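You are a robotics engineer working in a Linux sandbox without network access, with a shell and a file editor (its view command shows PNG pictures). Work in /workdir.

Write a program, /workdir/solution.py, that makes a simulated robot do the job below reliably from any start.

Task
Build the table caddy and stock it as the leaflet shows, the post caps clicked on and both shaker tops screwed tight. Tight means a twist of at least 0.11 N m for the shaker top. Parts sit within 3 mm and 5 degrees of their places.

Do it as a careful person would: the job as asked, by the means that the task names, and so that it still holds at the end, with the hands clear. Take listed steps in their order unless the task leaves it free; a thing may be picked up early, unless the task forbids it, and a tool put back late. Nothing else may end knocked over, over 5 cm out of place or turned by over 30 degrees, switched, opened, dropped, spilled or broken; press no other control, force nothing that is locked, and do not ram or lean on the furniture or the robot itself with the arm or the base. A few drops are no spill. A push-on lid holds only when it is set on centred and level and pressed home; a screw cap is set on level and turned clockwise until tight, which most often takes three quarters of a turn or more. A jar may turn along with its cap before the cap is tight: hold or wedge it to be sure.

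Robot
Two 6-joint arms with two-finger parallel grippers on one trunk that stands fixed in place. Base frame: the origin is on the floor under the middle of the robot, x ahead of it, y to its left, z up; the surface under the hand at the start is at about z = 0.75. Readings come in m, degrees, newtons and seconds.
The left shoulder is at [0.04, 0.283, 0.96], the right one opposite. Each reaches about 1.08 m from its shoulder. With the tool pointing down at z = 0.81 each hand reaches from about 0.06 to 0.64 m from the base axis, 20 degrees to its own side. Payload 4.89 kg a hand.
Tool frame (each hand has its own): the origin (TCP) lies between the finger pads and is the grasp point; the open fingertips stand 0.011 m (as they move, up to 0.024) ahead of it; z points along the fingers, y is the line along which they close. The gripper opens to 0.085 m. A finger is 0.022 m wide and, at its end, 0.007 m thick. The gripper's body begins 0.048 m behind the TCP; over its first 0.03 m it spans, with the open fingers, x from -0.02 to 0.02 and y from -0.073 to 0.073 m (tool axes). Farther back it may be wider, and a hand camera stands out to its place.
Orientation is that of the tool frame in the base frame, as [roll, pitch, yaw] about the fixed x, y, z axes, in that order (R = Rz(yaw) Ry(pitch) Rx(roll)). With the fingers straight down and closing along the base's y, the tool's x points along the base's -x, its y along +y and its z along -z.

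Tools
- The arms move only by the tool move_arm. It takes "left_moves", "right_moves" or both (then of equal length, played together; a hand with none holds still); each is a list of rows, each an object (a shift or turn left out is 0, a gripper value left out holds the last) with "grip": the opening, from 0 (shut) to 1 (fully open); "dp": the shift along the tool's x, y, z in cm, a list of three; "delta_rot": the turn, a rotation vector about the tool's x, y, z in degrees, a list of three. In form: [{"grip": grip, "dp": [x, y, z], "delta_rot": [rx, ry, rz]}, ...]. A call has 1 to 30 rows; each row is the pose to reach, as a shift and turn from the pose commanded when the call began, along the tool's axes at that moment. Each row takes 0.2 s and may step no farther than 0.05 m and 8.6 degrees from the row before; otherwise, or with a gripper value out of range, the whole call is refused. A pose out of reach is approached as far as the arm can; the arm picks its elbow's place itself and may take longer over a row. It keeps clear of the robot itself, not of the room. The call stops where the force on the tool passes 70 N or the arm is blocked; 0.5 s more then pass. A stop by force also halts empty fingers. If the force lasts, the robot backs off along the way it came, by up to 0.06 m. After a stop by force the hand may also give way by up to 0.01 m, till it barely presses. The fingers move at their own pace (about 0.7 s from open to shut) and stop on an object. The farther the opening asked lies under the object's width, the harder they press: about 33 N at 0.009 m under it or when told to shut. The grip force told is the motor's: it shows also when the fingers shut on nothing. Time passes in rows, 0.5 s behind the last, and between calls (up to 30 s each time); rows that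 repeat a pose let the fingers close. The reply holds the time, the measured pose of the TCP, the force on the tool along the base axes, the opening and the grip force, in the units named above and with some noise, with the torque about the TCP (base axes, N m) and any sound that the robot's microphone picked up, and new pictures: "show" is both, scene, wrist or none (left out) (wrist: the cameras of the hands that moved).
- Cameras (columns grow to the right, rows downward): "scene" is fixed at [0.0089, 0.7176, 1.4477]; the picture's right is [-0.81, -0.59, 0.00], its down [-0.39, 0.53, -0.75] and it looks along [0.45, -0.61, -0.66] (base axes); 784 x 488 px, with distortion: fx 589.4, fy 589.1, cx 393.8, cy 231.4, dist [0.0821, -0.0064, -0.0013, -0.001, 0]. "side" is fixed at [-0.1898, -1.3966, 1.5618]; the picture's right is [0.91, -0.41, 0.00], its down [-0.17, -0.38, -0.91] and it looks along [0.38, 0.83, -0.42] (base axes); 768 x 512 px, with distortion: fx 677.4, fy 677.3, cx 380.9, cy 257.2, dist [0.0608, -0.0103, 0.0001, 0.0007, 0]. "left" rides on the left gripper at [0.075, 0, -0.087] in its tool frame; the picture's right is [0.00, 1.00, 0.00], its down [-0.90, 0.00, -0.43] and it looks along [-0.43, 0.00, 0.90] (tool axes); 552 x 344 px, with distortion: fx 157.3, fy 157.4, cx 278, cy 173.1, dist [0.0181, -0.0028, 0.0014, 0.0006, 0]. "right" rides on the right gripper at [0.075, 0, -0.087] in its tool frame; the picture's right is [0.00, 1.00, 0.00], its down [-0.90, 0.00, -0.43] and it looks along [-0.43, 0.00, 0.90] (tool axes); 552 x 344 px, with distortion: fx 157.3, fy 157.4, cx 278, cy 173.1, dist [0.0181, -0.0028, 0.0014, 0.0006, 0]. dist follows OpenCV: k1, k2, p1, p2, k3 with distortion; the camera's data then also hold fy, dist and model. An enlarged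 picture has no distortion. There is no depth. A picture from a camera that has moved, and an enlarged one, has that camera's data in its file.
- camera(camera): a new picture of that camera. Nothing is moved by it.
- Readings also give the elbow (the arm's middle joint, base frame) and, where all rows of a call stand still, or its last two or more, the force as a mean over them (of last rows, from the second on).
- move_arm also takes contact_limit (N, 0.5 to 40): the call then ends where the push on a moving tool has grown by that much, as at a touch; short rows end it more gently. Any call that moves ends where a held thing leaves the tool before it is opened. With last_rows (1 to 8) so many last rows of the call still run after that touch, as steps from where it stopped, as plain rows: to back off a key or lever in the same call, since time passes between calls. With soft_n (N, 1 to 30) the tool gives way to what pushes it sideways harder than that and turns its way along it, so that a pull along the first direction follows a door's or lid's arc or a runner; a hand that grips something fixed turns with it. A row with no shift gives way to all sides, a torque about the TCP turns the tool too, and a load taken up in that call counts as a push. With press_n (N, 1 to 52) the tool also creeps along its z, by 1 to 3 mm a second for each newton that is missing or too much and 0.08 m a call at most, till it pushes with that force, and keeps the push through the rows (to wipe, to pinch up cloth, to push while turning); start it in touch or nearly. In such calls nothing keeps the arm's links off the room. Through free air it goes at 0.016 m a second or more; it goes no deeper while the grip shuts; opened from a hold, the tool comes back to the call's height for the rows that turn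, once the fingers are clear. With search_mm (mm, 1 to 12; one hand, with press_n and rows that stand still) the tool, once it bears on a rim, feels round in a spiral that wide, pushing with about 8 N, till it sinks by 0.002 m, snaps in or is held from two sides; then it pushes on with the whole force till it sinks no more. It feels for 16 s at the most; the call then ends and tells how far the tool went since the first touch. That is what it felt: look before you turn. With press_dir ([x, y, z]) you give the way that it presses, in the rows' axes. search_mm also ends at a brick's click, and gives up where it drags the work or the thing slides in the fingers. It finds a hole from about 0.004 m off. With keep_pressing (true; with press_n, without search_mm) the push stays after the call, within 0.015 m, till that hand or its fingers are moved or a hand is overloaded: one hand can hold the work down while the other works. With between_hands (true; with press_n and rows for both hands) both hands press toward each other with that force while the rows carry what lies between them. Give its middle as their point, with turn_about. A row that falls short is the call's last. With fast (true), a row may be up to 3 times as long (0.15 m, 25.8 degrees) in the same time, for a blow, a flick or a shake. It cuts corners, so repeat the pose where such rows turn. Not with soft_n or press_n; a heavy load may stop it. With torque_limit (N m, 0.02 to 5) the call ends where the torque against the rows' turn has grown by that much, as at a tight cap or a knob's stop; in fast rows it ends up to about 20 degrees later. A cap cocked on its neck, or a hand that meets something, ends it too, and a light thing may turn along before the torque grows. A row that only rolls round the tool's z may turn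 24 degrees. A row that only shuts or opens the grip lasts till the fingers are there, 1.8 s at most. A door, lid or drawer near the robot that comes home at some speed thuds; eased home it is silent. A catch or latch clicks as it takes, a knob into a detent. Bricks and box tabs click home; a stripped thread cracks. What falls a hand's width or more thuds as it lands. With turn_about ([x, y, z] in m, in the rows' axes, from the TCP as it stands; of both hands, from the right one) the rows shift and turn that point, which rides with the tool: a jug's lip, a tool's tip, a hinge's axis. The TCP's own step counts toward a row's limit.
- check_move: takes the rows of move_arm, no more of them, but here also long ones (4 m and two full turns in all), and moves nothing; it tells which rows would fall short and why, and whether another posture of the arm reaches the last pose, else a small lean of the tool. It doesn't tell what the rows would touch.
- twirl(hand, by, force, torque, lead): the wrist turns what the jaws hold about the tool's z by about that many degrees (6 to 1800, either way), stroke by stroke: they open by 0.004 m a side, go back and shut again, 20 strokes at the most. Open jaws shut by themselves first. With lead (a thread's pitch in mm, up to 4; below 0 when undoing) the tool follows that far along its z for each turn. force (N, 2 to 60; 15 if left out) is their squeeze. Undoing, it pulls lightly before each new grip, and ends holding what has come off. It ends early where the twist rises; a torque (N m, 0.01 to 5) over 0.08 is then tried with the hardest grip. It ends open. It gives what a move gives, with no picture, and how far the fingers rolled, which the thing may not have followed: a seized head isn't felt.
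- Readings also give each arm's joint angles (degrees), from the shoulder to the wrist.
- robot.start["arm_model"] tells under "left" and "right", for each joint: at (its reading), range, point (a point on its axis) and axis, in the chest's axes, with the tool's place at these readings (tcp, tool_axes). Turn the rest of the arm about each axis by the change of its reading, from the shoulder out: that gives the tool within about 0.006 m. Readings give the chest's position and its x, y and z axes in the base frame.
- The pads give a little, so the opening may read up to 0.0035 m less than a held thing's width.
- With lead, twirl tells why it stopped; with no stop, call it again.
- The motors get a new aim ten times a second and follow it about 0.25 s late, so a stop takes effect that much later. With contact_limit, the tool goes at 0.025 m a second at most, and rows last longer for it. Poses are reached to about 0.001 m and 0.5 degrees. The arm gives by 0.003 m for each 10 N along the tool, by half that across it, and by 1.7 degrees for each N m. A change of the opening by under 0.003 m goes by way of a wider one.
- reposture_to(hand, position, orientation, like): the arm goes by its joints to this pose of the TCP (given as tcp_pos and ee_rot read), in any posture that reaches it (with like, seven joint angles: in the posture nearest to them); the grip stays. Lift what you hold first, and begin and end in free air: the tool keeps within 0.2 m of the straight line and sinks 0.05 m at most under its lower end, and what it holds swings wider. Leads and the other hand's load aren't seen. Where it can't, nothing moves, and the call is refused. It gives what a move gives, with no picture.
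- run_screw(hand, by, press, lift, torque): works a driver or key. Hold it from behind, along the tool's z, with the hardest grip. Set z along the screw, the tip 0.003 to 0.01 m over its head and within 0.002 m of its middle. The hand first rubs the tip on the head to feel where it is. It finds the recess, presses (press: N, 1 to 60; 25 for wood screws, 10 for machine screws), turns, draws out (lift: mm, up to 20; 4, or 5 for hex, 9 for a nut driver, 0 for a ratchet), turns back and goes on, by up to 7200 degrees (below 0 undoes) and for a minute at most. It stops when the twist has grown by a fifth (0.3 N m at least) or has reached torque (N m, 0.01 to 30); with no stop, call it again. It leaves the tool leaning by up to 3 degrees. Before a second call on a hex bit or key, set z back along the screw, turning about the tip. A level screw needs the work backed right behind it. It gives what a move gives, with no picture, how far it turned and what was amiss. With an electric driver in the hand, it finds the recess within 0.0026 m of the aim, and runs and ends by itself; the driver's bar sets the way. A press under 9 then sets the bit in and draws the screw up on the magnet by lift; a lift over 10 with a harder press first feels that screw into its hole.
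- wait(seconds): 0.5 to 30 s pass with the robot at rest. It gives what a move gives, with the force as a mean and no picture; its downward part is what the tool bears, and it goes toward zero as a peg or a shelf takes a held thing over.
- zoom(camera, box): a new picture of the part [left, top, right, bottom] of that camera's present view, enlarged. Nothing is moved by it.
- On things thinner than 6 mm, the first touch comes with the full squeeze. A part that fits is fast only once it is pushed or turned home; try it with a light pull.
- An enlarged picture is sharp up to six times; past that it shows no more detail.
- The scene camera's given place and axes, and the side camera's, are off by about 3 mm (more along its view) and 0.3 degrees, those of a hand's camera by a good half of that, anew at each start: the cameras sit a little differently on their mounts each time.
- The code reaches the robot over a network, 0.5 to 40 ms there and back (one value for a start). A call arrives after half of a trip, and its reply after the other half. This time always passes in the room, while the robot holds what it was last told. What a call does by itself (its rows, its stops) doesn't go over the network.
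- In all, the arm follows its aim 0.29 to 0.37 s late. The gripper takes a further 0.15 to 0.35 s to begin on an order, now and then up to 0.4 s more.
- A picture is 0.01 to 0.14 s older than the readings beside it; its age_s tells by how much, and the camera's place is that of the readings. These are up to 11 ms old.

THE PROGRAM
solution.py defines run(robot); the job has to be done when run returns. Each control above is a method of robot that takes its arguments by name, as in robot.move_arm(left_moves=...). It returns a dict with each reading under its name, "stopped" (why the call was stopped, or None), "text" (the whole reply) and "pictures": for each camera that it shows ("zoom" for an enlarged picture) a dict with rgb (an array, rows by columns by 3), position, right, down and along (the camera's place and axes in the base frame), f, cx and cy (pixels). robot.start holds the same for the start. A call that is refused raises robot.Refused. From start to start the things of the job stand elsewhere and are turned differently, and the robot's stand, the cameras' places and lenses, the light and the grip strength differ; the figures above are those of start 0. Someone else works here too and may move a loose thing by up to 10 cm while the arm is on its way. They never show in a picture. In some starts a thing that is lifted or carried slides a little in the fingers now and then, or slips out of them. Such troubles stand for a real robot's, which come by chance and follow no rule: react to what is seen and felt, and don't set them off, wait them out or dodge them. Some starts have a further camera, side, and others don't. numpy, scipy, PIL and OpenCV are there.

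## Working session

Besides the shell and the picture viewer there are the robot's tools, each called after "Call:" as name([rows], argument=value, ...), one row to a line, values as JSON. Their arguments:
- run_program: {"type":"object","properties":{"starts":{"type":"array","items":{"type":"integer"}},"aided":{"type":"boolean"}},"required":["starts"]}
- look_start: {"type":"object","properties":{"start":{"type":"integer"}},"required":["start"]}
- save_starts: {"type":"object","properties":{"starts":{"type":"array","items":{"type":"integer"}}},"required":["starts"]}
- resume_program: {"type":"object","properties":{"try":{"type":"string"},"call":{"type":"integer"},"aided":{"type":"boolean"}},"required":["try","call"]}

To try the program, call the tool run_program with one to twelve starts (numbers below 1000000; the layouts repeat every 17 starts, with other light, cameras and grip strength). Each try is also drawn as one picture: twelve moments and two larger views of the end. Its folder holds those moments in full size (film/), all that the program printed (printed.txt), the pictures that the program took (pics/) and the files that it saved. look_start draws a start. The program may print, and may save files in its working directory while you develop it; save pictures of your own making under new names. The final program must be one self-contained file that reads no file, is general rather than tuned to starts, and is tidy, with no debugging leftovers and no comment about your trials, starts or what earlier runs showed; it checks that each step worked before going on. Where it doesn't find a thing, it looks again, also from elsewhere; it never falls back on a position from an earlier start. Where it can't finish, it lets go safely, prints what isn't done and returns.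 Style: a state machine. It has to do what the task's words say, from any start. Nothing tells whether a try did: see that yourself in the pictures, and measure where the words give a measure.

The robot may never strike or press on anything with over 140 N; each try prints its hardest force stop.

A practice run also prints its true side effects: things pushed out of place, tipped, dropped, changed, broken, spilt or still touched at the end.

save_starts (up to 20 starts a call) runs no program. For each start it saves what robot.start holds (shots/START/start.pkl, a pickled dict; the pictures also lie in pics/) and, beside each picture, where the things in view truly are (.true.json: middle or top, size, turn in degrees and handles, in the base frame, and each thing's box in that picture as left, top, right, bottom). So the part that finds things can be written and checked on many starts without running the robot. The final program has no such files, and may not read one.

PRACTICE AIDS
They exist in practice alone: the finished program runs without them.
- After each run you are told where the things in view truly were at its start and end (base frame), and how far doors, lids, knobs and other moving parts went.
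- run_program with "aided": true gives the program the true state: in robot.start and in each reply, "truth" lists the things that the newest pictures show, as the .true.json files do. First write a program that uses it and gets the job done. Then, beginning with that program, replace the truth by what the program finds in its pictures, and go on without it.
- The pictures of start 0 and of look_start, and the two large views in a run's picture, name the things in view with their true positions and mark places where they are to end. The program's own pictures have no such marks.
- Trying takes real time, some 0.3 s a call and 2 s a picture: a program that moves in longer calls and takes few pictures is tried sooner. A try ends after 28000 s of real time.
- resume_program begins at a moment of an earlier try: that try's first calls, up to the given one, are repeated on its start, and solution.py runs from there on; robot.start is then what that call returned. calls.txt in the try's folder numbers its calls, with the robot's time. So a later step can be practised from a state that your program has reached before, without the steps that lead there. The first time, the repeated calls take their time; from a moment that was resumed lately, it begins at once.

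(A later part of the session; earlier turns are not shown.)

```bash
cd /workdir; cat dev/src/50_arm.py dev/src/60_world.py
```

```text
# ---------------------------------------------------------------------- arms

OPEN = 0.085
LIMB = 0.065


def fingertip(width):
    """How far the fingertips stand ahead of the TCP at this opening."""
    return np.sqrt(0.0575 ** 2 - (0.037 - (0.0854 - width) / 2) ** 2) - 0.033


@functools.cache
def finger_shape(opening):
    """The two fingers at an opening in whole millimetres."""
    shape, inner, tip = Shape(), opening / 2, fingertip(opening * MM) / MM
    for side in (-1, 1):
        for half, thick, near, far in [(11, 7.5, 0, 5), (11, 10.5, 5, 7.5), (11, 13.5, 7.5, 37), (14, 18, 37, 40.5), (15.5, 34, 40.5, 58)]:
            shape.block((-half, side * inner, tip - near), (half, side * (inner + thick), tip - far))
        shape.block((-19.5, side * (inner - 3), tip - 44), (19.5, side * (inner + 14), -50))
        shape.block((-11.5, side * inner, tip - 58), (11.5, side * min(inner + 44, 73), -55))
    return shape.finish()


def palm_shape():
    """The gripper's body, with the camera and its bracket."""
    shape = Shape(8)
    for low, high in [((-20, -50, -48), (20, 50, -100)), ((-11.5, -73, -55), (11.5, 73, -95)), ((-57, -17, -85), (-31, 17, -125)),
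                      ((62, -15, -85), (98, 15, -118)), ((30, -10, -100), (80, 10, -150))]:
        shape.block(low, high)
    shape.cylinder(39, -230, -88)
    return shape.finish()


PALM = palm_shape()


def hand(width):
    """The hand at an opening, as (shape, pose in the tool frame) pairs."""
    return [(finger_shape(int(round(width / MM))), np.eye(4)), (PALM, np.eye(4))]


class Arm:
    """One arm: its kinematics, and moves along paths given in the base frame."""

    LIMITS = np.array([(-120, 120), (-38, 100), (18, 156), (-50, 255), (28, 152), (-170, 170)])
    SCATTER = np.diag([1.0 * MM] * 3 + [0.0026] * 3) ** 2

    def __init__(self, link, name):
        self.link, self.name, self.side = link, name, 1 if name == "left" else -1
        model = link.readings["arm_model"][name]
        points, axis = np.array(model["point"]) + link.readings["chest position"], np.array(model["axis"][1])
        self.shoulder = points[0]
        self.upper, self.fore = (norm(np.cross(points[b] - points[a], axis)) for a, b in ((1, 3), (3, 4)))
        self.offset = (points[5] - points[0]) @ axis
        self.knuckle = norm((points[6] - points[5])[:2])
        self.tool = points[5, 2] - link.readings[name + "_tcp_pos"][2]
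        self.aim, self.doubt = self.tcp, 0.1 * self.SCATTER
        self.rest = moved(DOWN, (0.42, 0.3 * self.side, 1.1))
        self.parking = moved(DOWN, (0.38, 0.55 * self.side, 1.1))
        self.camera = Camera()
        self.load = None

    def reading(self, what):
        return np.array(self.link.readings[f"{self.name}_{what}"], float)

    @property
    def tcp(self):
        return pose(Rotation.from_euler("xyz", self.reading("ee_rot"), degrees=True).as_matrix(), self.reading("tcp_pos"))

    @property
    def width(self):
        return float(self.reading("gripper_width"))

    @property
    def force(self):
        return self.reading("contact_force")

    @property
    def moment(self):
        return self.reading("moment")

    @property
    def parked(self):
        return norm((self.aim - self.parking)[:3, 3]) < 0.02

    def posture(self, T):
        """Joint angles (degrees) for tool poses, and the bends of the arm from shoulder to wrist."""
        z = T[..., :3, 2]
        wrist = T[..., :3, 3] - self.tool * z
        out = wrist - self.shoulder
        swivel = np.arctan2(out[..., 1], out[..., 0]) - np.arcsin(np.clip(self.offset / norm(out[..., :2]), -1, 1))
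        ahead = np.stack([np.cos(swivel), np.sin(swivel), 0 * swivel], -1)
        across = np.cross(Z, ahead)
        link = unit(np.cross(z, across))
        r, h = np.sum((out - self.knuckle * link) * ahead, -1), (out - self.knuckle * link)[..., 2]
        bend = np.arccos(np.clip((r * r + h * h - self.upper ** 2 - self.fore ** 2) / (2 * self.upper * self.fore), -1, 1))
        lean = np.arctan2(r, h) - np.arctan2(self.fore * np.sin(bend), self.upper + self.fore * np.cos(bend))
        pitch = lean + bend + np.arctan2(link[..., 2], np.sum(link * ahead, -1))
        splay = math.pi / 2 + self.side * np.arcsin(np.clip(np.sum(z * across, -1), -1, 1))
        back = -T[..., :3, 0]
        roll = self.side * np.arctan2(-np.sum(np.cross(link, back) * z, -1), np.sum(link * back, -1))
        elbow = self.shoulder + self.upper * (np.sin(lean)[..., None] * ahead + np.cos(lean)[..., None] * Z)
        inner = wrist - self.knuckle * link
        aside = self.offset * across
        chain = np.stack([self.shoulder + aside, elbow + aside, elbow, inner - aside, inner, wrist], -2)
        return np.degrees(np.stack([-self.side * swivel, lean, bend, pitch, splay, roll], -1)), chain

    def slack(self, T):
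        """Degrees to the nearest joint limit; below 0 where a pose is out of reach or near the trunk."""
        joints, chain = self.posture(T)
        slack = np.minimum(joints - self.LIMITS[:, 0], self.LIMITS[:, 1] - joints).min(-1)
        wrist = chain[..., 4:, :]
        return np.where(np.all(wrist[..., 0] > np.where(wrist[..., 2] < 1.1, 0.165, 0.11), -1), slack, -1)

    def limbs(self, T):
        """The centres of spheres of radius LIMB that cover the arm from shoulder to wrist."""
        chain, marks = self.posture(T)[1], np.r_[np.linspace(0, 1, 7), 1.5, np.linspace(2, 3, 7), 3.5, 4, 4.5, 5]
        first = np.minimum(marks.astype(int), 4)
        return chain[..., first, :] + (marks - first)[:, None] * (chain[..., first + 1, :] - chain[..., first, :])

    def body(self, width=None):
        """The hand and what it holds, as (shape, pose in the tool frame) pairs."""
        return hand(self.width if width is None else width) + ([(self.load.kind.shape, self.load.held)] if self.load else [])

    def arc(self, A, B):
        """Poses along the straight line from A to B, turning the way that the wrist allows."""
        ends = self.posture(np.stack([A, B]))[0][:, 5]
        tip = swing(A[:3, 2], B[:3, 2])
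        count = 1 + int(max(norm(B[:3, 3] - A[:3, 3]) / 0.015, abs(ends[1] - ends[0]) / 4, norm(tip) / 0.05))
        share = np.arange(1, count + 1)[:, None] / count
        path = pose(rotation(share * tip) @ A[:3, :3], A[:3, 3] + share * (B[:3, 3] - A[:3, 3]))
        roll = ends[0] + share[:, 0] * (ends[1] - ends[0])
        return path @ spin(Z, self.side * (self.posture(path)[0][:, 5] - roll))

    def _rows(self, path, step):
        """The poses of a path, respaced to rows of at most step metres and 8 degrees."""
        path = np.concatenate([[self.aim], path])
        cost = np.maximum(norm(np.diff(path[:, :3, 3], axis=0)) / step, angle_between(path[:-1], path[1:]) / 8)
        marks = np.concatenate([[0], np.cumsum(cost + 1e-9)])
        places = np.interp(np.linspace(0, marks[-1], 1 + math.ceil(marks[-1]))[1:], marks, np.arange(len(path)))
        starts = np.minimum(places.astype(int), len(path) - 2)
        return [blend(path[k], path[k + 1], place - k) for k, place in zip(starts, places)]

    def row(self, T):
        local = inv(self.aim) @ T
        return {"dp": list(local[:3, 3] * 100), "delta_rot": list(np.degrees(turn_between(np.eye(4), local)))}

    def play(self, poses, width=None, **options):
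        """One row for each pose.  Tells whether the move ran to its end."""
        while poses:
            count = max(1, np.argmax(np.append(angle_between(self.aim, np.array(poses[:30])) > 170, True)))
            part, poses, before = poses[:count], poses[count:], self.aim
            rows = [self.row(T) for T in part]
            if width is not None:
                rows[0]["grip"] = float(np.clip(width / OPEN, 0, 1))
            reply = self.link.call("move_arm", **{self.name + "_moves": rows}, **options)
            self.aim = trued(part[-1])
            pressing = "press_n" in options
            short = not pressing and (norm((self.tcp - self.aim)[:3, 3]) > 0.012 or angle_between(self.tcp, self.aim) > 4)
            if reply["stopped"] or pressing or short:
                self.aim, self.doubt = self.tcp, self.SCATTER
            elif norm((self.aim - before)[:3, 3]) > 0.015 and norm(self.force) < 4:
                self._track((self.aim - before)[:3, 3])
            if self.load:
                self.load.pose = self.tcp @ self.load.held
                if self.width < self.load.grasp.width - 4 * MM:
                    raise Trouble(f"the {self.drop().kind.name} slipped out of the fingers")
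            if reply["stopped"] or short:
                return False
        return True

    def _track(self, way):
        """Rows count from the commanded pose, which no reading gives: a Kalman filter follows it by where the tool arrives."""
        carry = np.eye(6)
        carry[:3, 3:] = np.cross(way, np.eye(3))
        doubt = carry @ self.doubt @ carry.T + 0.01 * self.SCATTER
        gain = doubt @ np.linalg.inv(doubt + self.SCATTER)
        error = gain @ np.r_[(self.tcp - self.aim)[:3, 3], turn_between(self.aim, self.tcp)]
        self.aim, self.doubt = moved(turned(self.aim, error[3:], self.aim[:3, 3]), error[:3]), doubt - gain @ doubt

    def follow(self, *legs, width=None, step=0.045, rest=1, **options):
        """Move along the legs (poses, or stacks of poses), with a short pause between them."""
        poses, start = [], self.aim
        for leg in legs:
            poses += poses[-1:] + self._rows(np.reshape(leg, (-1, 4, 4)), step)
            self.aim = poses[-1]
        self.aim = start
        return self.play(poses + poses[-1:] * rest, width, **options)

    def ease(self, goal, limit, step=0.004):
        """Move straight to a pose, stopping at a touch.  Gives the distance by which that fell short."""
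        return 0.0 if self.follow(goal, step=step, rest=0, contact_limit=limit) else norm((self.tcp - goal)[:3, 3])

    def inch(self, T, rows=3):
        """A small step, with a steady reading at its end.  The joints stick, so the next step makes up for part of the miss."""
        self.play([T] * rows)
        self.aim, self.doubt = blend(self.aim, self.tcp, 0.45), self.SCATTER

    def settle(self, T):
        """Make up for what the last move missed a pose by."""
        for _ in range(4):
            if norm((self.tcp - T)[:3, 3]) > 1.1 * MM:
                self.inch(T, 1)

    def sink_to(self, goal):
        """Come down to a pose slowly and exactly.  Tells whether the way was free."""
        if self.ease(moved(goal, 3.3 * MM * Z), 4):
            return False
        for above, rows in ((2.2, 1), (1.1, 1), (0, 3)):
            self.inch(moved(goal, above * MM * Z), rows)
        return True

    def grip(self, width):
        self.play([self.aim], width)
        return self.width

    def drop(self):
        """Note that the hand no longer holds its load."""
        part, self.load = self.load, None
        part.sure = False
        return part


class Link:
    """The calls to the robot, with the newest readings and what was heard."""

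    def __init__(self, robot):
        self.robot, self.readings, self.heard = robot, dict(robot.start), []

    def call(self, name, **arguments):
        reply = getattr(self.robot, name)(**arguments)
        self.readings.update(reply)
        self.heard += [line for line in reply["text"].splitlines() if line.startswith("heard")]
        return reply



# ------------------------------------------------------- the model of the table

class Part:
    """A thing on the table: where it is believed to be, whether that is sure, how it is held, and on which seat it sits."""

    def __init__(self, kind, T, sure=False):
        self.kind, self.pose, self.sure, self.support = kind, T, sure, 0.0
        self.grasp, self.seat, self.failures = None, None, 0

    @property
    def loose(self):
        return self.seat is None and self.kind not in (*FLAT, LEAFLET)

    @property
    def held(self):
        return inv(self.grasp.tool)

    @property
    def middle(self):
        return at(self.pose, self.kind.shape.middle)

    @property
    def hull(self):
        return apply(self.pose, self.kind.shape.hull)

    def gap(self, other, limit):
        return self.kind.shape.gap(other.kind.shape, (inv(self.pose) @ other.pose)[None], limit)[0]


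def footprint(points, margin):
    """The cells of GRID that lie under the points' convex hull, grown by a margin (or shrunk, if that is negative)."""
    mask = np.zeros(GRID.shape[:2], np.uint8)
    cv2.fillConvexPoly(mask, cv2.convexHull(np.column_stack(cells(points)[::-1]).astype(np.int32)), 1)
    outside, inside = (cv2.distanceTransform(image, cv2.DIST_L2, 5) * CELL for image in (1 - mask, mask))
    return outside - inside <= margin


class World:
    """The parts, the clutter around them and the two arms; it tells how much room a move has."""

    LAYERS = 84

    def __init__(self, arms):
        self.arms, self.parts, self.heights, self.clutter = arms, [], np.zeros(GRID.shape[:2]), None
        self.table, self.wanted = np.zeros(GRID.shape[:2], bool), None
        self.note_relief()

    def other(self, arm):
        return self.arms[arm is self.arms[0]]

    def shapes(self, *ignore):
        return [(part.kind.shape, part.pose) for part in self.parts if part not in ignore]

    def note_relief(self, heights=np.nan):
        """Whatever rises from the table is clutter, unless a known part accounts for it.  Where things stand, there is table."""
        self.heights = np.where(np.isnan(heights), self.heights, heights)
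        clutter = self.heights.copy()
        for part in self.parts:
            if part.sure or part.kind in (MAT, EMPTY_RACK):
                self.table[cells(part.hull)] = True
            if part.kind is not MAT:
                own = footprint(part.hull, 0.02) & (self.heights < part.hull[:, 2].max() - TABLE + 0.03)
                clutter[own] = 0
                self.heights[own & part.sure] = 0
        clutter = ndimage.grey_opening(np.where(clutter > 0.018, clutter, 0), 3)
        if not np.array_equal(clutter, self.clutter):
            filled = np.arange(self.LAYERS) * CELL < clutter[..., None]
            filled[0, 0, 0] = True
            self.table |= (clutter > 0) & (np.abs(GRID[..., 0] - 0.68) < 0.12)
            self.clutter, self.room = clutter, (ndimage.distance_transform_edt(~filled) * CELL - CELL / 2).astype(np.float32)

    def free_spots(self, part):
        """Some level places for the part, first those that have room all round, suit both arms and are far from a wanted part."""
        radius, levels = norm(part.kind.shape.high[:2]), np.zeros(GRID.shape[:2])
        free, vacant = footprint(GRID[self.table], -radius - 0.01), self.room[..., 0] > 0.01
        for thing in self.parts:
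            if thing.kind is MAT:
                inside = footprint(thing.hull, -radius - 0.004)
                free &= inside | ~footprint(thing.hull, radius + 0.008)
                levels[inside] = MAT_TOP
            elif thing is not part:
                vacant &= ~footprint(thing.hull, 0)
        room = ndimage.distance_transform_edt(vacant) * CELL - radius
        usable, chosen = free & (room > 0.012), []
        spots = (GRID + levels[..., None] * Z)[usable]
        costs = norm(spots - (0.46, 0, TABLE)) - 4 * np.minimum(room[usable], 0.07)
        if self.wanted not in (None, part):
            costs -= 6 * np.minimum(norm(spots - self.wanted.middle), radius + 0.13)
        spots = spots[np.argsort(costs)]
        while len(spots) and len(chosen) < 8:
            chosen.append(spots[0])
            spots = spots[norm(spots - spots[0]) > 0.06]
        return chosen

    def corner(self):
        """The table stands in a corner.  The arms keep to a smaller x and y than these, short of its walls; the rack needs more room."""
        return 0.92, max([0.69] + [part.middle[1] + 0.35 for part in self.parts if part.kind is EMPTY_RACK])

    def room_at(self, points):
        """The distance of points from the table, the walls and the clutter."""
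        above = points[..., 2] - TABLE
        layer = np.clip(np.round(above / CELL).astype(int), 0, self.LAYERS - 1)
        clutter = self.room[(*cells(points), layer)] + np.maximum(above - self.LAYERS * CELL, 0)
        return np.min([above, clutter, *(wall - points[..., k] for k, wall in enumerate(self.corner()))], 0)

    def gap(self, body, poses, ignore=(), limit=0.03):
        """For each tool pose, the least gap between the body and the things on the table, up to a limit."""
        gaps = np.full(len(poses), limit)
        for shape, offset in body:
            placed = poses @ offset
            gaps = np.minimum(gaps, self.room_at(apply(placed, np.vstack([shape.probes[::5], shape.hull]))).min(-1))
            for obstacle, T in self.shapes(*ignore):
                gaps = np.minimum(gaps, obstacle.gap(shape, inv(T) @ placed, limit))
        return gaps

    def elbow_room(self, arm, body, poses, other_pose=None, limit=0.04):
        """For each tool pose, the least gap to the other arm, and from this arm's limbs to the clutter."""
        other = self.other(arm)
        there = other.aim if other_pose is None else other_pose
        mine, theirs = arm.limbs(poses), other.limbs(there)
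        gaps = np.minimum(norm(mine[:, :, None] - theirs).min((1, 2)) - 2 * LIMB, self.room_at(mine).min(1) - LIMB)
        for shape, offset in body:
            gaps = np.minimum(gaps, shape.nearest(apply(inv(poses @ offset), theirs), LIMB + limit) - LIMB)
        for obstacle, T in other.body():
            gaps = np.minimum(gaps, obstacle.nearest((mine - (there @ T)[:3, 3]) @ (there @ T)[:3, :3], LIMB + limit) - LIMB)
            for shape, offset in body:
                gaps = np.minimum(gaps, obstacle.gap(shape, inv(there @ T) @ poses @ offset, limit))
        return gaps

    def route(self, arm, goal, width=None):
        """Legs that take the arm to the goal: up, across clear of everything, and down.  None if there is no way."""
        start, body, loads = arm.aim, arm.body(max(arm.width, width or 0)), [a.load for a in self.arms]
        ends = np.minimum(self.gap(body, np.stack([start, goal]), loads), self.elbow_room(arm, body, np.stack([start, goal])))
        if ends[1] < 3 * MM:
            return None
        for margin, detour in itertools.product((0.028, 0.012), (False, True)):
            for height in [0, *np.arange(0.88, 1.2, 0.04)]:
                up, over = (moved(T, Z * max(height - T[2, 3], 0)) for T in (start, goal))
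                vias = [pose(arm.rest[:3, :3], [*arm.rest[:2, 3], max(up[2, 3], over[2, 3])])] * detour
                across = [arm.arc(A, B) for A, B in itertools.pairwise([up, *vias, over])]
                legs = [(arm.arc(start, up), min(ends[0], margin) - 2 * MM), (np.concatenate(across), margin),
                        (arm.arc(over, goal), min(ends[1], margin) - 2 * MM)]
                if (all(arm.slack(leg).min() > min(0, arm.slack(start)) - 0.01 for leg, _ in legs)
                        and all(self.gap(body, leg, loads).min() > least for leg, least in legs)
                        and all(self.elbow_room(arm, body, leg).min() > least for leg, least in legs)):
                    return [legs[0][0]] * int(up[2, 3] > start[2, 3]) + across + [legs[2][0]] * int(over[2, 3] > goal[2, 3])
        return None
```

```bash
cd /workdir; cat dev/src/65_moves.py dev/src/67_finder.py dev/src/70_grasp.py
```

```text
# ------------------------------------------------------------ moving and looking

def bearings(elevations, every=30):
    """Unit vectors all round, at the given elevations (degrees)."""
    return np.array([at(spin(Z, azimuth) @ spin(Y, -elevation), X) for elevation in elevations for azimuth in range(0, 360, every)])


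OVERHEAD, ASLANT = bearings((78, 64)), bearings((55, 42), 15)


class Body:
    """The robot's two arms and cameras, moved with regard to the model of the table."""

    def __init__(self, robot):
        self.link = Link(robot)
        self.arms = self.left, self.right = Arm(self.link, "left"), Arm(self.link, "right")
        self.world = World(self.arms)

    def handiest(self, point):
        """The two arms, first the one on the side of the point."""
        return self.arms if point[1] > 0.03 else self.arms[::-1]

    def travel(self, arm, goal, width=None, rest=1):
        """Take the arm to a pose through free air; the other arm makes way if it must."""
        legs, other = self.world.route(arm, goal, width), self.world.other(arm)
        if legs is None and not other.load:
            self.park(other)
            legs = self.world.route(arm, goal, width)
        if legs is None:
            raise Trouble(f"the {arm.name} arm found no way")
        if not arm.follow(*legs, width=width, rest=rest):
            raise Trouble(f"the {arm.name} arm was stopped on its way")

    def park(self, arm):
        if not arm.parked:
            legs = self.world.route(arm, arm.parking)
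            if legs is None or not arm.follow(*legs, rest=0):
                raise Trouble(f"the {arm.name} arm cannot get out of the way")

    def zoom(self, arm, box):
        picture = self.link.call("zoom", camera=arm.name, box=[float(edge) for edge in box])["pictures"]["zoom"]
        other = self.world.other(arm)
        screens = [(hand(arm.width)[0][0], arm.tcp), *((shape, other.tcp @ T) for shape, T in hand(other.width))]
        return View(picture, arm.camera, arm.tcp, screens)

    def peek(self, arm, point, radius):
        """An enlarged picture of a ball about a point, from where the hand is."""
        local = at(inv(arm.tcp @ CAMERA), point)
        ray = local[:2] / local[2]
        half = FRAME / 2 / np.clip(FRAME[1] / 2 * local[2] / (FOCAL * radius * math.hypot(1, ray[1])), 1, 6)
        centre = np.clip(FOCAL * ray * (1 + 0.018 * ray @ ray) + FRAME / 2 + (2, 1), half, FRAME - half)
        return self.zoom(arm, [*(centre - half), *(centre + half)])

    def stations(self, arm, point, radius, directions, distances, leans=(0, 25)):
        """Reachable tool poses from which the camera has the ball about a point in the free part of its picture."""
        directions, distances = np.asarray(directions), np.asarray(distances, float)
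        eyes = (point + distances[:, None, None] * directions).reshape(-1, 1, 1, 3)
        tips = unit(np.cross(-Z, point - eyes)) * np.radians(leans)[:, None, None]
        R = rotation(tips.reshape(-1, 3)).reshape(len(eyes), -1, 1, 3, 3) @ (spin(Z, np.arange(0, 360, 15)) @ DOWN)[:, :3, :3]
        sight = ((point - eyes)[..., None, :] @ R)[..., 0, :]
        ahead, aside = (np.degrees(np.arctan2(sight[..., k], sight[..., 2])) for k in (0, 1))
        spread = np.degrees(np.arctan(radius / sight[..., 2]))
        poses = pose(R, eyes - R @ CAMERA[:3, 3])[(np.abs(ahead + 3) < np.maximum(24 - spread, 6)) & (np.abs(aside) < 60 - spread)]
        return poses[arm.slack(poses) > 4]

    def effort(self, arm, poses):
        """About how many rows it takes to get to each pose."""
        roll = np.abs(arm.posture(poses)[0][..., 5] - arm.posture(arm.aim)[0][5])
        lean = np.degrees(norm(swing(arm.aim[:3, 2], poses[..., :3, 2])))
        return np.maximum(norm(poses[..., :3, 3] - arm.aim[:3, 3]) / 0.045, (roll + lean) / 8) + 40 / np.clip(arm.slack(poses), 2, 20)

    def has_room(self, arm, T, margin=0.029):
        """Whether the arm can stand at a pose.  The other arm makes way if it is free, and needs room to go down if not."""
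        other, body = self.world.other(arm), arm.body()
        theirs = [other.aim, moved(other.aim, -0.1 * Z)] if other.load else [other.parking]
        return (self.world.gap(body, T[None], [a.load for a in self.arms])[0] > margin
                and all(self.world.elbow_room(arm, body, T[None], there)[0] > margin for there in theirs))

    def in_sight(self, eye, points, ignore=()):
        """The share of the points that nothing hides from the eye."""
        rays = points[:, None] + np.linspace(0.12, 1, 25)[:, None] * (eye - points)[:, None]
        hidden = self.world.room_at(rays).min(1) < 0
        for shape, T in self.world.shapes(*ignore):
            if norm(at(T, shape.middle) - rays).min() < shape.reach + 0.01:
                hidden |= shape.hides(at(inv(T), eye), apply(inv(T), points))
        for arm in self.arms:
            if norm(at(arm.aim, CAMERA[:3, 3]) - eye) > 0.01 and arm.load:
                for shape, T in hand(arm.width):
                    hidden |= shape.hides(at(inv(arm.aim @ T), eye), apply(inv(arm.aim @ T), points))
        return 1 - hidden.mean()

    def go_to_see(self, points, radius, directions, distances, ignore=()):
        """Bring a free hand's camera to the handiest place from which the points are in plain sight.  Gives its arm, if any."""
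        middle, found = (points.min(0) + points.max(0)) / 2, []
        for arm in self.handiest(middle):
            if arm.load or max((entry[0] for entry in found), default=0) > 0.7:
                continue
            poses, tried = self.stations(arm, middle, radius, directions, distances), []
            for T in poses[np.argsort(self.effort(arm, poses) + 0.1 * (180 - tilt(poses)))][:400]:
                eye = at(T, CAMERA[:3, 3])
                if all(norm(eye - other) > MM for other in tried) and self.has_room(arm, T):
                    tried.append(eye)
                    found.append((self.in_sight(eye, points, ignore), arm, T))
                    if found[-1][0] > 0.9 or len(tried) > 20:
                        break
        for _, arm, T in sorted(found, key=lambda entry: -entry[0])[:4]:
            try:
                self.travel(arm, T, rest=2)
                return arm
            except Trouble:
                pass
        return None

    def posts(self, arm, base):
        """Close pictures of those posts of the base that the camera has in its field."""
        points = apply(base.pose, np.array([(a * POST[0], b * POST[1], 60) for a, b in CORNERS]) * MM)
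        local = apply(inv(arm.tcp @ CAMERA), points)
        inside = np.all(np.abs(local[:, :2]) * FOCAL < local[:, 2:] * (FRAME / 2 - 10), 1)
        return [self.peek(arm, point, 0.03) for point in points[inside]]

    def calibrate(self, base):
        """Find how both cameras sit on their mounts, and the base's exact place, from widely differing views of its posts."""
        views = []
        for arm in self.arms[::-1]:
            poses = self.stations(arm, at(base.pose, 0.07 * Z), 0.03, bearings((60,)), (0.23, 0.27, 0.45), (0, 30))
            poses = poses[arm.slack(poses) > 8]
            looks = np.hstack([5 * at(poses, CAMERA[:3, 3]), poses[:, :3, 0], poses[:, :3, 2]])
            novelty, taken = 9 - 0.01 * self.effort(arm, poses), 0
            while taken < 5 and novelty.max() > 0:
                k = novelty.argmax()
                novelty[k] = 0
                if self.has_room(arm, poses[k]):
                    self.travel(arm, poses[k], rest=2)
                    views += self.posts(arm, base)
                    novelty, taken = np.minimum(novelty, norm(looks - looks[k])), taken + 1
        return fit(BASE.shape, base.pose, views, freedom((3, 3, 0.3), (0.01, 0.01, 2)), self.world.shapes(base),
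                   (20, 14, 10, 6, 4, 3, 3), [arm.camera for arm in self.arms])


# ------------------------------------------------------ keeping track of the parts

KIT = {CARTON: 1, WAD: 1, CHILLI: 1, SALT: 1, PICKS: 1, PEPPER: 1, TOP: 2, CAP: 4}
SWEEPS = (0.53, 0.4, 0.66)


class Finder(Body):
    """Finding the parts, and measuring how they lie: on the table, in the hand and in the caddy."""

    def __init__(self, robot):
        super().__init__(robot)
        self.base = Part(BASE, spin(Z, -90))
        self.parts = self.world.parts
        self.parts.append(self.base)

    def loose(self, *kinds):
        return [part for part in self.parts if part.loose and part.kind in kinds]

    def screens(self, part):
        """What may hide a part: all others but those that are merely suspected."""
        return self.world.shapes(part, *(other for other in self.loose(*KIT) if not other.sure))

    def sweep(self, x, y=None):
        """Look down from a row of places across the whole table, or about y.  Gives the pictures and the relief."""
        rows = [(arm, 0.04 + arm.side * np.arange(-0.04, 0.61, 0.08)) for arm in self.arms]
        if y is not None:
            rows = [(self.handiest((x, y))[0], y + np.arange(-0.2, 0.21, 0.08))]
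        sweeps = []
        for arm, ys in rows:
            self.park(self.world.other(arm))
            R = (spin(Z, 90 * arm.side) @ DOWN)[:3, :3]
            poses = pose(R, np.outer(ys, Y) + (x, 0, 1.24) - R @ CAMERA[:3, 3])
            sweeps.append([])
            for T in poses[arm.slack(poses) > 2]:
                if self.has_room(arm, T, 0.02):
                    self.travel(arm, T, rest=2)
                    sweeps[-1].append(self.zoom(arm, (140, 0, 416, 172)))
            if y is None:
                arm.camera.cast = np.median(np.vstack([view.hues[::4, 150:400:4, :2] for view in sweeps[-1]]), (0, 1))
        heights = relief(sweeps)
        self.world.note_relief(heights)
        return sum(sweeps, []), heights

    def move_caddy(self, T):
        """Take the base to be at a new pose, with all that sits on it."""
        change, self.base.pose = T @ inv(self.base.pose), T
        for part in self.parts:
            if part.seat is not None:
                part.pose = change @ part.pose

    def find_base(self):
        """Sweep the table till the base is found.  Gives the last sweep."""
        before = self.base.pose
        for x in SWEEPS:
            views, heights = self.sweep(x)
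            for _, T in detect(BASE, views, heights, [], 2):
                self.move_caddy(min(T, T @ spin(Z, 180), key=lambda S: angle_between(S, before)))
                self.world.note_relief()
                result = self.calibrate(self.base)
                if result.support > 0.35:
                    self.move_caddy(result.pose)
                    self.base.sure = True
                    return views, heights
        raise Trouble("the base is not to be seen")

    def take_stock(self, views, heights):
        """Put on the model what a sweep shows of the leaflet, the rack, the mat and the loose parts."""
        self.parts += [Part(LEAFLET, T, sure=True) for T in find_leaflet(self.world.heights)]
        for kind, tries in ((FULL_RACK, 3), (MAT, 1)):
            for _, T in detect(kind, views, heights, [], tries)[:1]:
                T = fit(kind.shape, T, facing(views, T[:3, 3], 6), freedom((4, 4, 0.3), (0.01, 0.01, 2)), (), (6, 4, 3, 2)).pose
                self.parts += [Part(MAT, T)] if kind is MAT else [Part(EMPTY_RACK, T), *(Part(board, T @ seat(x, y, 8)) for board, x, y in RACK)]
        for kind, count in KIT.items():
            taken = [(part.kind.shape, part.pose) for part in self.parts if part.kind not in FLAT]
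            self.parts += [Part(kind, T) for _, T in detect(kind, views, heights, taken, count + 6)[:count]]
        self.world.note_relief()

    def study(self, part):
        """Look closely at a loose part from two sides.  If it is not there, it is struck from the model."""
        kind, views = part.kind, []
        radius = max(0.05, kind.shape.reach * (0.75 if kind in BOARDS else 1) + 0.012)
        points = apply(part.pose, kind.inside[:8]) * (1, 1, 0) + part.hull[:, 2].max() * Z
        for side in (1, -1):
            if kind in BOARDS and tilt(part.pose) < 45:
                directions = [way for way in bearings((62,), 15) if side * way @ part.pose[:3, 1] > 0.35]
            else:
                directions = [way for way in OVERHEAD if all(way @ unit(view.eye - part.middle) < 0.92 for view in views)]
            arm = self.go_to_see(points, radius, directions, (0.26, 0.33), [part])
            views += [self.peek(arm, part.middle, radius)] if arm else []
        if views:
            result = identify(kind, part.pose, views, self.screens(part))
            part.pose, part.support = result.pose, result.support
            rivals = [other for other in self.parts if other is not part and other.kind not in FLAT and other.gap(part, MM) < -5 * MM]
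            part.sure = (result.support > 0.42 and result.count > 30 and not any(other.sure for other in rivals)
                         and (kind in BOARDS or colouring(kind, part.pose, views) > 0.25))
        for phantom in rivals if part.sure else [part]:
            self.parts.remove(phantom)
        self.world.note_relief()
        return part.sure

    def seek(self, kind, near=None):
        """Sweep the table, first near a point, till a further part of the kind is found and confirmed."""
        rows, misses = [(x, None) for x in SWEEPS], []
        if near is not None:
            rows.insert(0, (np.clip(near[0], *SWEEPS[1:]), np.clip(near[1], -0.4, 0.4)))
        for row in rows:
            views, heights = self.sweep(*row)
            taken = [(part.kind.shape, part.pose) for part in self.parts if part.kind not in FLAT and (part.sure or part.kind is kind)]
            suspects = [Part(kind, T) for _, T in detect(kind, views, heights, taken, 12, least=0.1)]
            for part in [part for part in suspects if all(norm(part.middle - miss) > 0.015 for miss in misses)][:3]:
                misses.append(part.middle)
                self.parts.append(part)
                if self.study(part):
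                    return part
        raise Trouble(f"a {kind.name} is not to be found")

    def confirm(self, part):
        """The part, measured afresh if there is any doubt; or another of its kind, if it has gone."""
        if part.sure or self.study(part):
            return part
        found = self.seek(part.kind, part.middle)
        found.failures = part.failures
        return found

    def still_there(self, arm, part, point, radius=0.05):
        """Whether a last look, from where the hand is, shows the part's edges near a point where they are expected."""
        view = self.peek(arm, point, radius)
        result = fit(part.kind.shape, part.pose, [view], freedom((2, 2, 0.1), (0.1, 0.1, 2)), self.screens(part), (10, 6, 4, 3))
        return result.count < 12 or (result.support > 0.3 and norm(at(result.pose @ inv(part.pose), point) - point) < 2.5 * MM)

    def caddy_views(self, arm):
        return [self.peek(arm, at(self.base.pose, (x, 0, 0.055)), 0.095) for x in (-0.065, 0.065)]

    def refit_base(self, views):
        result = fit(BASE.shape, self.base.pose, views, freedom((2, 2, 0.05), (0.01, 0.01, 1)), self.screens(self.base), (12, 8, 5, 3, 3))
        if result.support < 0.25:
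            self.base.sure = False
            raise Trouble("the base is not where it was")
        self.move_caddy(result.pose)

    def refit_load(self, arm, watcher=None):
        """Measure how the load sits in the fingers, by the hand's own camera and by that of a watching arm."""
        part = arm.load
        shape, lookers = part.kind.shape, [looker for looker in (arm, watcher) if looker]
        views = [self.peek(looker, part.middle, shape.reach + 0.012) for looker in lookers]
        free = freedom((3, 0.3, 3), (0.2, 3, 0.2), arm.tcp)
        starts = [part.pose, breed(part.kind, part.pose[None], views, 2 * free, resting=False)[1]]
        result = best_fit(shape, starts, views, free, self.screens(part), (14, 8, 5, 3))
        if result.support > 0.3:
            part.pose, part.grasp = result.pose, part.grasp._replace(tool=inv(result.pose) @ arm.tcp)

    def watch(self, part, also=np.zeros((0, 3))):
        """Bring the free hand's camera to where it sees a face of the held part, and some further points.  Gives its arm, if any."""
        points = np.vstack([apply(part.pose, part.kind.inside[:8]), also])
        directions = ASLANT[np.abs(ASLANT @ part.pose[:3, 1]) > 0.35]
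        return self.go_to_see(points, 0.09, directions, (0.32, 0.42), [part, self.base])

    def view_caddy(self, parts):
        """Pictures of the caddy and close ones of some parts in it, from both sides of its handle.  The base is measured afresh."""
        views, close, all_round = [], [], np.vstack([bearings((66,), 15), bearings((55,), 15)])
        for side in (1, -1):
            points = apply(self.base.pose, [(x, side * 0.03, 0.09) for x in (-0.1, -0.075, 0.075, 0.1)])
            directions = all_round[side * all_round @ self.base.pose[:3, 1] > 0.25]
            if arm := self.go_to_see(points, 0.09, directions, (0.3, 0.38), [part for part in self.parts if not part.loose]):
                views += self.caddy_views(arm)
                close += [self.peek(arm, part.middle + 0.02 * Z, part.kind.shape.reach) for part in parts]
        self.refit_base(views)
        return close or views

    def examine(self, part, views):
        """Measure a part in the caddy.  Tells whether it is there at all."""
        nominal = self.base.pose @ part.seat
        starts, reaches = [nominal], (7, 5, 3, 2)
        if part.kind in POTS:
            starts, reaches = nominal @ spin(Z, np.array([0, -7, 7, -14, 14, -21, 21, -28, 28])), (15, 9, 5, 3, 2)
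        elif part.kind in PACKS:
            starts, reaches = [nominal @ shift(x * MM, y * MM) for x, y in ((0, 0), (4, 0), (-4, 0), (0, 4), (0, -4))], (9, 5, 3, 2)
        elif part.kind is DIVIDER:
            starts = nominal @ spin(Z, np.array([0, -7, 7]))
        result = best_fit(part.kind.shape, starts, views, freedom((2, 2, 0.3), (0.05, 0.05, 3), nominal), self.screens(part), reaches)
        if result.count > 20:
            part.pose = result.pose
        return result.count <= 20 or result.support > 0.3

    def found_seated(self, part):
        """Whether a close look shows a part in its place in the caddy after all; if not, it counts as loose again."""
        seat, part.seat, part.sure = part.seat, None, False
        if self.study(part) and norm((part.pose - self.base.pose @ seat)[:3, 3]) < 0.009 and tilt(part.pose) < 5:
            part.seat = seat
            part.pose = min(part.pose @ turns(part.kind), key=lambda T: angle_between(T, self.base.pose @ seat))
        return part.seat is not None


# --------------------------------------------------------------------- grasps

Grasp = collections.namedtuple("Grasp", "tool width poise")
Plan = collections.namedtuple("Plan", "cost arm grasp tool opening")


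def pinch(point, width, bite, lean=0, poise=np.eye(4)):
    """A grasp from above that closes along a part's y, its fingertips reaching past a point by bite (all in mm).

    The hand leans towards the part's x by so many degrees.  Poise is the part's pose, relative to
    its seat, at which it is let go."""
    tool = shift(*np.array(point) * MM) @ spin(Y, lean) @ DOWN @ shift(z=bite * MM - fingertip(width * MM))
    return Grasp(tool, width * MM, poise)


def both_ways(grasps):
    return [grasp._replace(tool=grasp.tool @ spin(Z, turn)) for grasp in grasps for turn in (0, 180)]


def corner_pinch(kind, tip, rise, depth, lean=13):
    """The handle leaves the fingers only an upper corner of a pack, which is tipped outwards to offer more of it."""
    length, width, height = (kind.shape.high - kind.shape.low) / MM
    poise = shift(x=0.5 * MM, z=rise * MM) @ turned(np.eye(4), np.radians(tip) * Y, length / 2 * MM * X)
    grasp = pinch((49.3, 0, height + rise - depth), width, 0, lean)
    return Grasp(inv(poise) @ grasp.tool @ shift(x=-0.011), grasp.width, poise)


POT_PINCHES = both_ways([pinch((x, 0, SHOULDER), 40.8, 7.3, lean) for x, lean in ((0, 0), (3, 0), (4, 10))])
SETTING_GRASPS = {
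    LONG: both_ways([pinch((x, 0, 55), 5, 24) for x in (0, 74, 84)]),
    END: both_ways([pinch((x, 0, 55), 5, 24) for x in (0, 25)]),
    HANDLE: [pinch((0, 0, 150), 5, 44)],
    DIVIDER: both_ways([pinch((x, 0, 55), 5, bite, lean) for x, bite, lean in ((25, 22, 20), (28, 13, 0))]),
    CAP: [pinch((x, 0, 14.5), 24, bite, lean) for x, bite, lean in ((0, 11, 0), (0, 8, 0), (3, 7, 20), (-3, 7, -20))],
    TOP: [pinch((0, 0, 16.3), 35, 10)],
    WAD: both_ways([corner_pinch(WAD, 2.5, 1.5, 20), corner_pinch(WAD, 2.8, 6, 20)]),
    CARTON: both_ways([corner_pinch(CARTON, 4.2, 13.5, 10), corner_pinch(CARTON, 4.5, 17, 11)]),
    **dict.fromkeys(POTS, POT_PINCHES),
    SHAKER: [grasp._replace(tool=spin(Z, turn) @ grasp.tool) for grasp in [pinch((0, 0, TIGHT + 16.3), 35, 10)] for turn in range(0, 90, 15)]}


def turns(kind):
    """The turns about its upright axis that leave a part as it was."""
    return spin(Z, np.arange(0, 360, 15 if kind in LIDS else 90 if kind in POTS else 180))


@functools.cache
def any_grasps(kind):
    """Grasps from all sides, across each extent of a part that the fingers can span."""
    centre, half, _ = kind.shape.solids[0]
    grasps = []
    for closing, first in [(Y, -Z)] + [(Z, Y)] * (kind in (*BOARDS, CARTON)):
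        width, shifts = 2 * half @ closing, [0] if half[0] < 0.04 else [0, 0.028 - half[0], half[0] - 0.028]
        for way, x in itertools.product(at(spin(closing, np.arange(0, 360, 22.5)), first), shifts):
            point = centre + x * X
            depth = np.min((half + np.sign(way) * (point - centre)) / np.maximum(np.abs(way), 1e-6))
            for bite in depth + np.array([1.3 - 2.5 * max(way[2], 0), 4]) * MM if kind in LIDS or depth < 0.008 else (0.011, 0.024):
                grasps.append(Grasp(frame(closing, way, point + way * (bite - depth - fingertip(width))), width, np.eye(4)))
    return both_ways(grasps)
```

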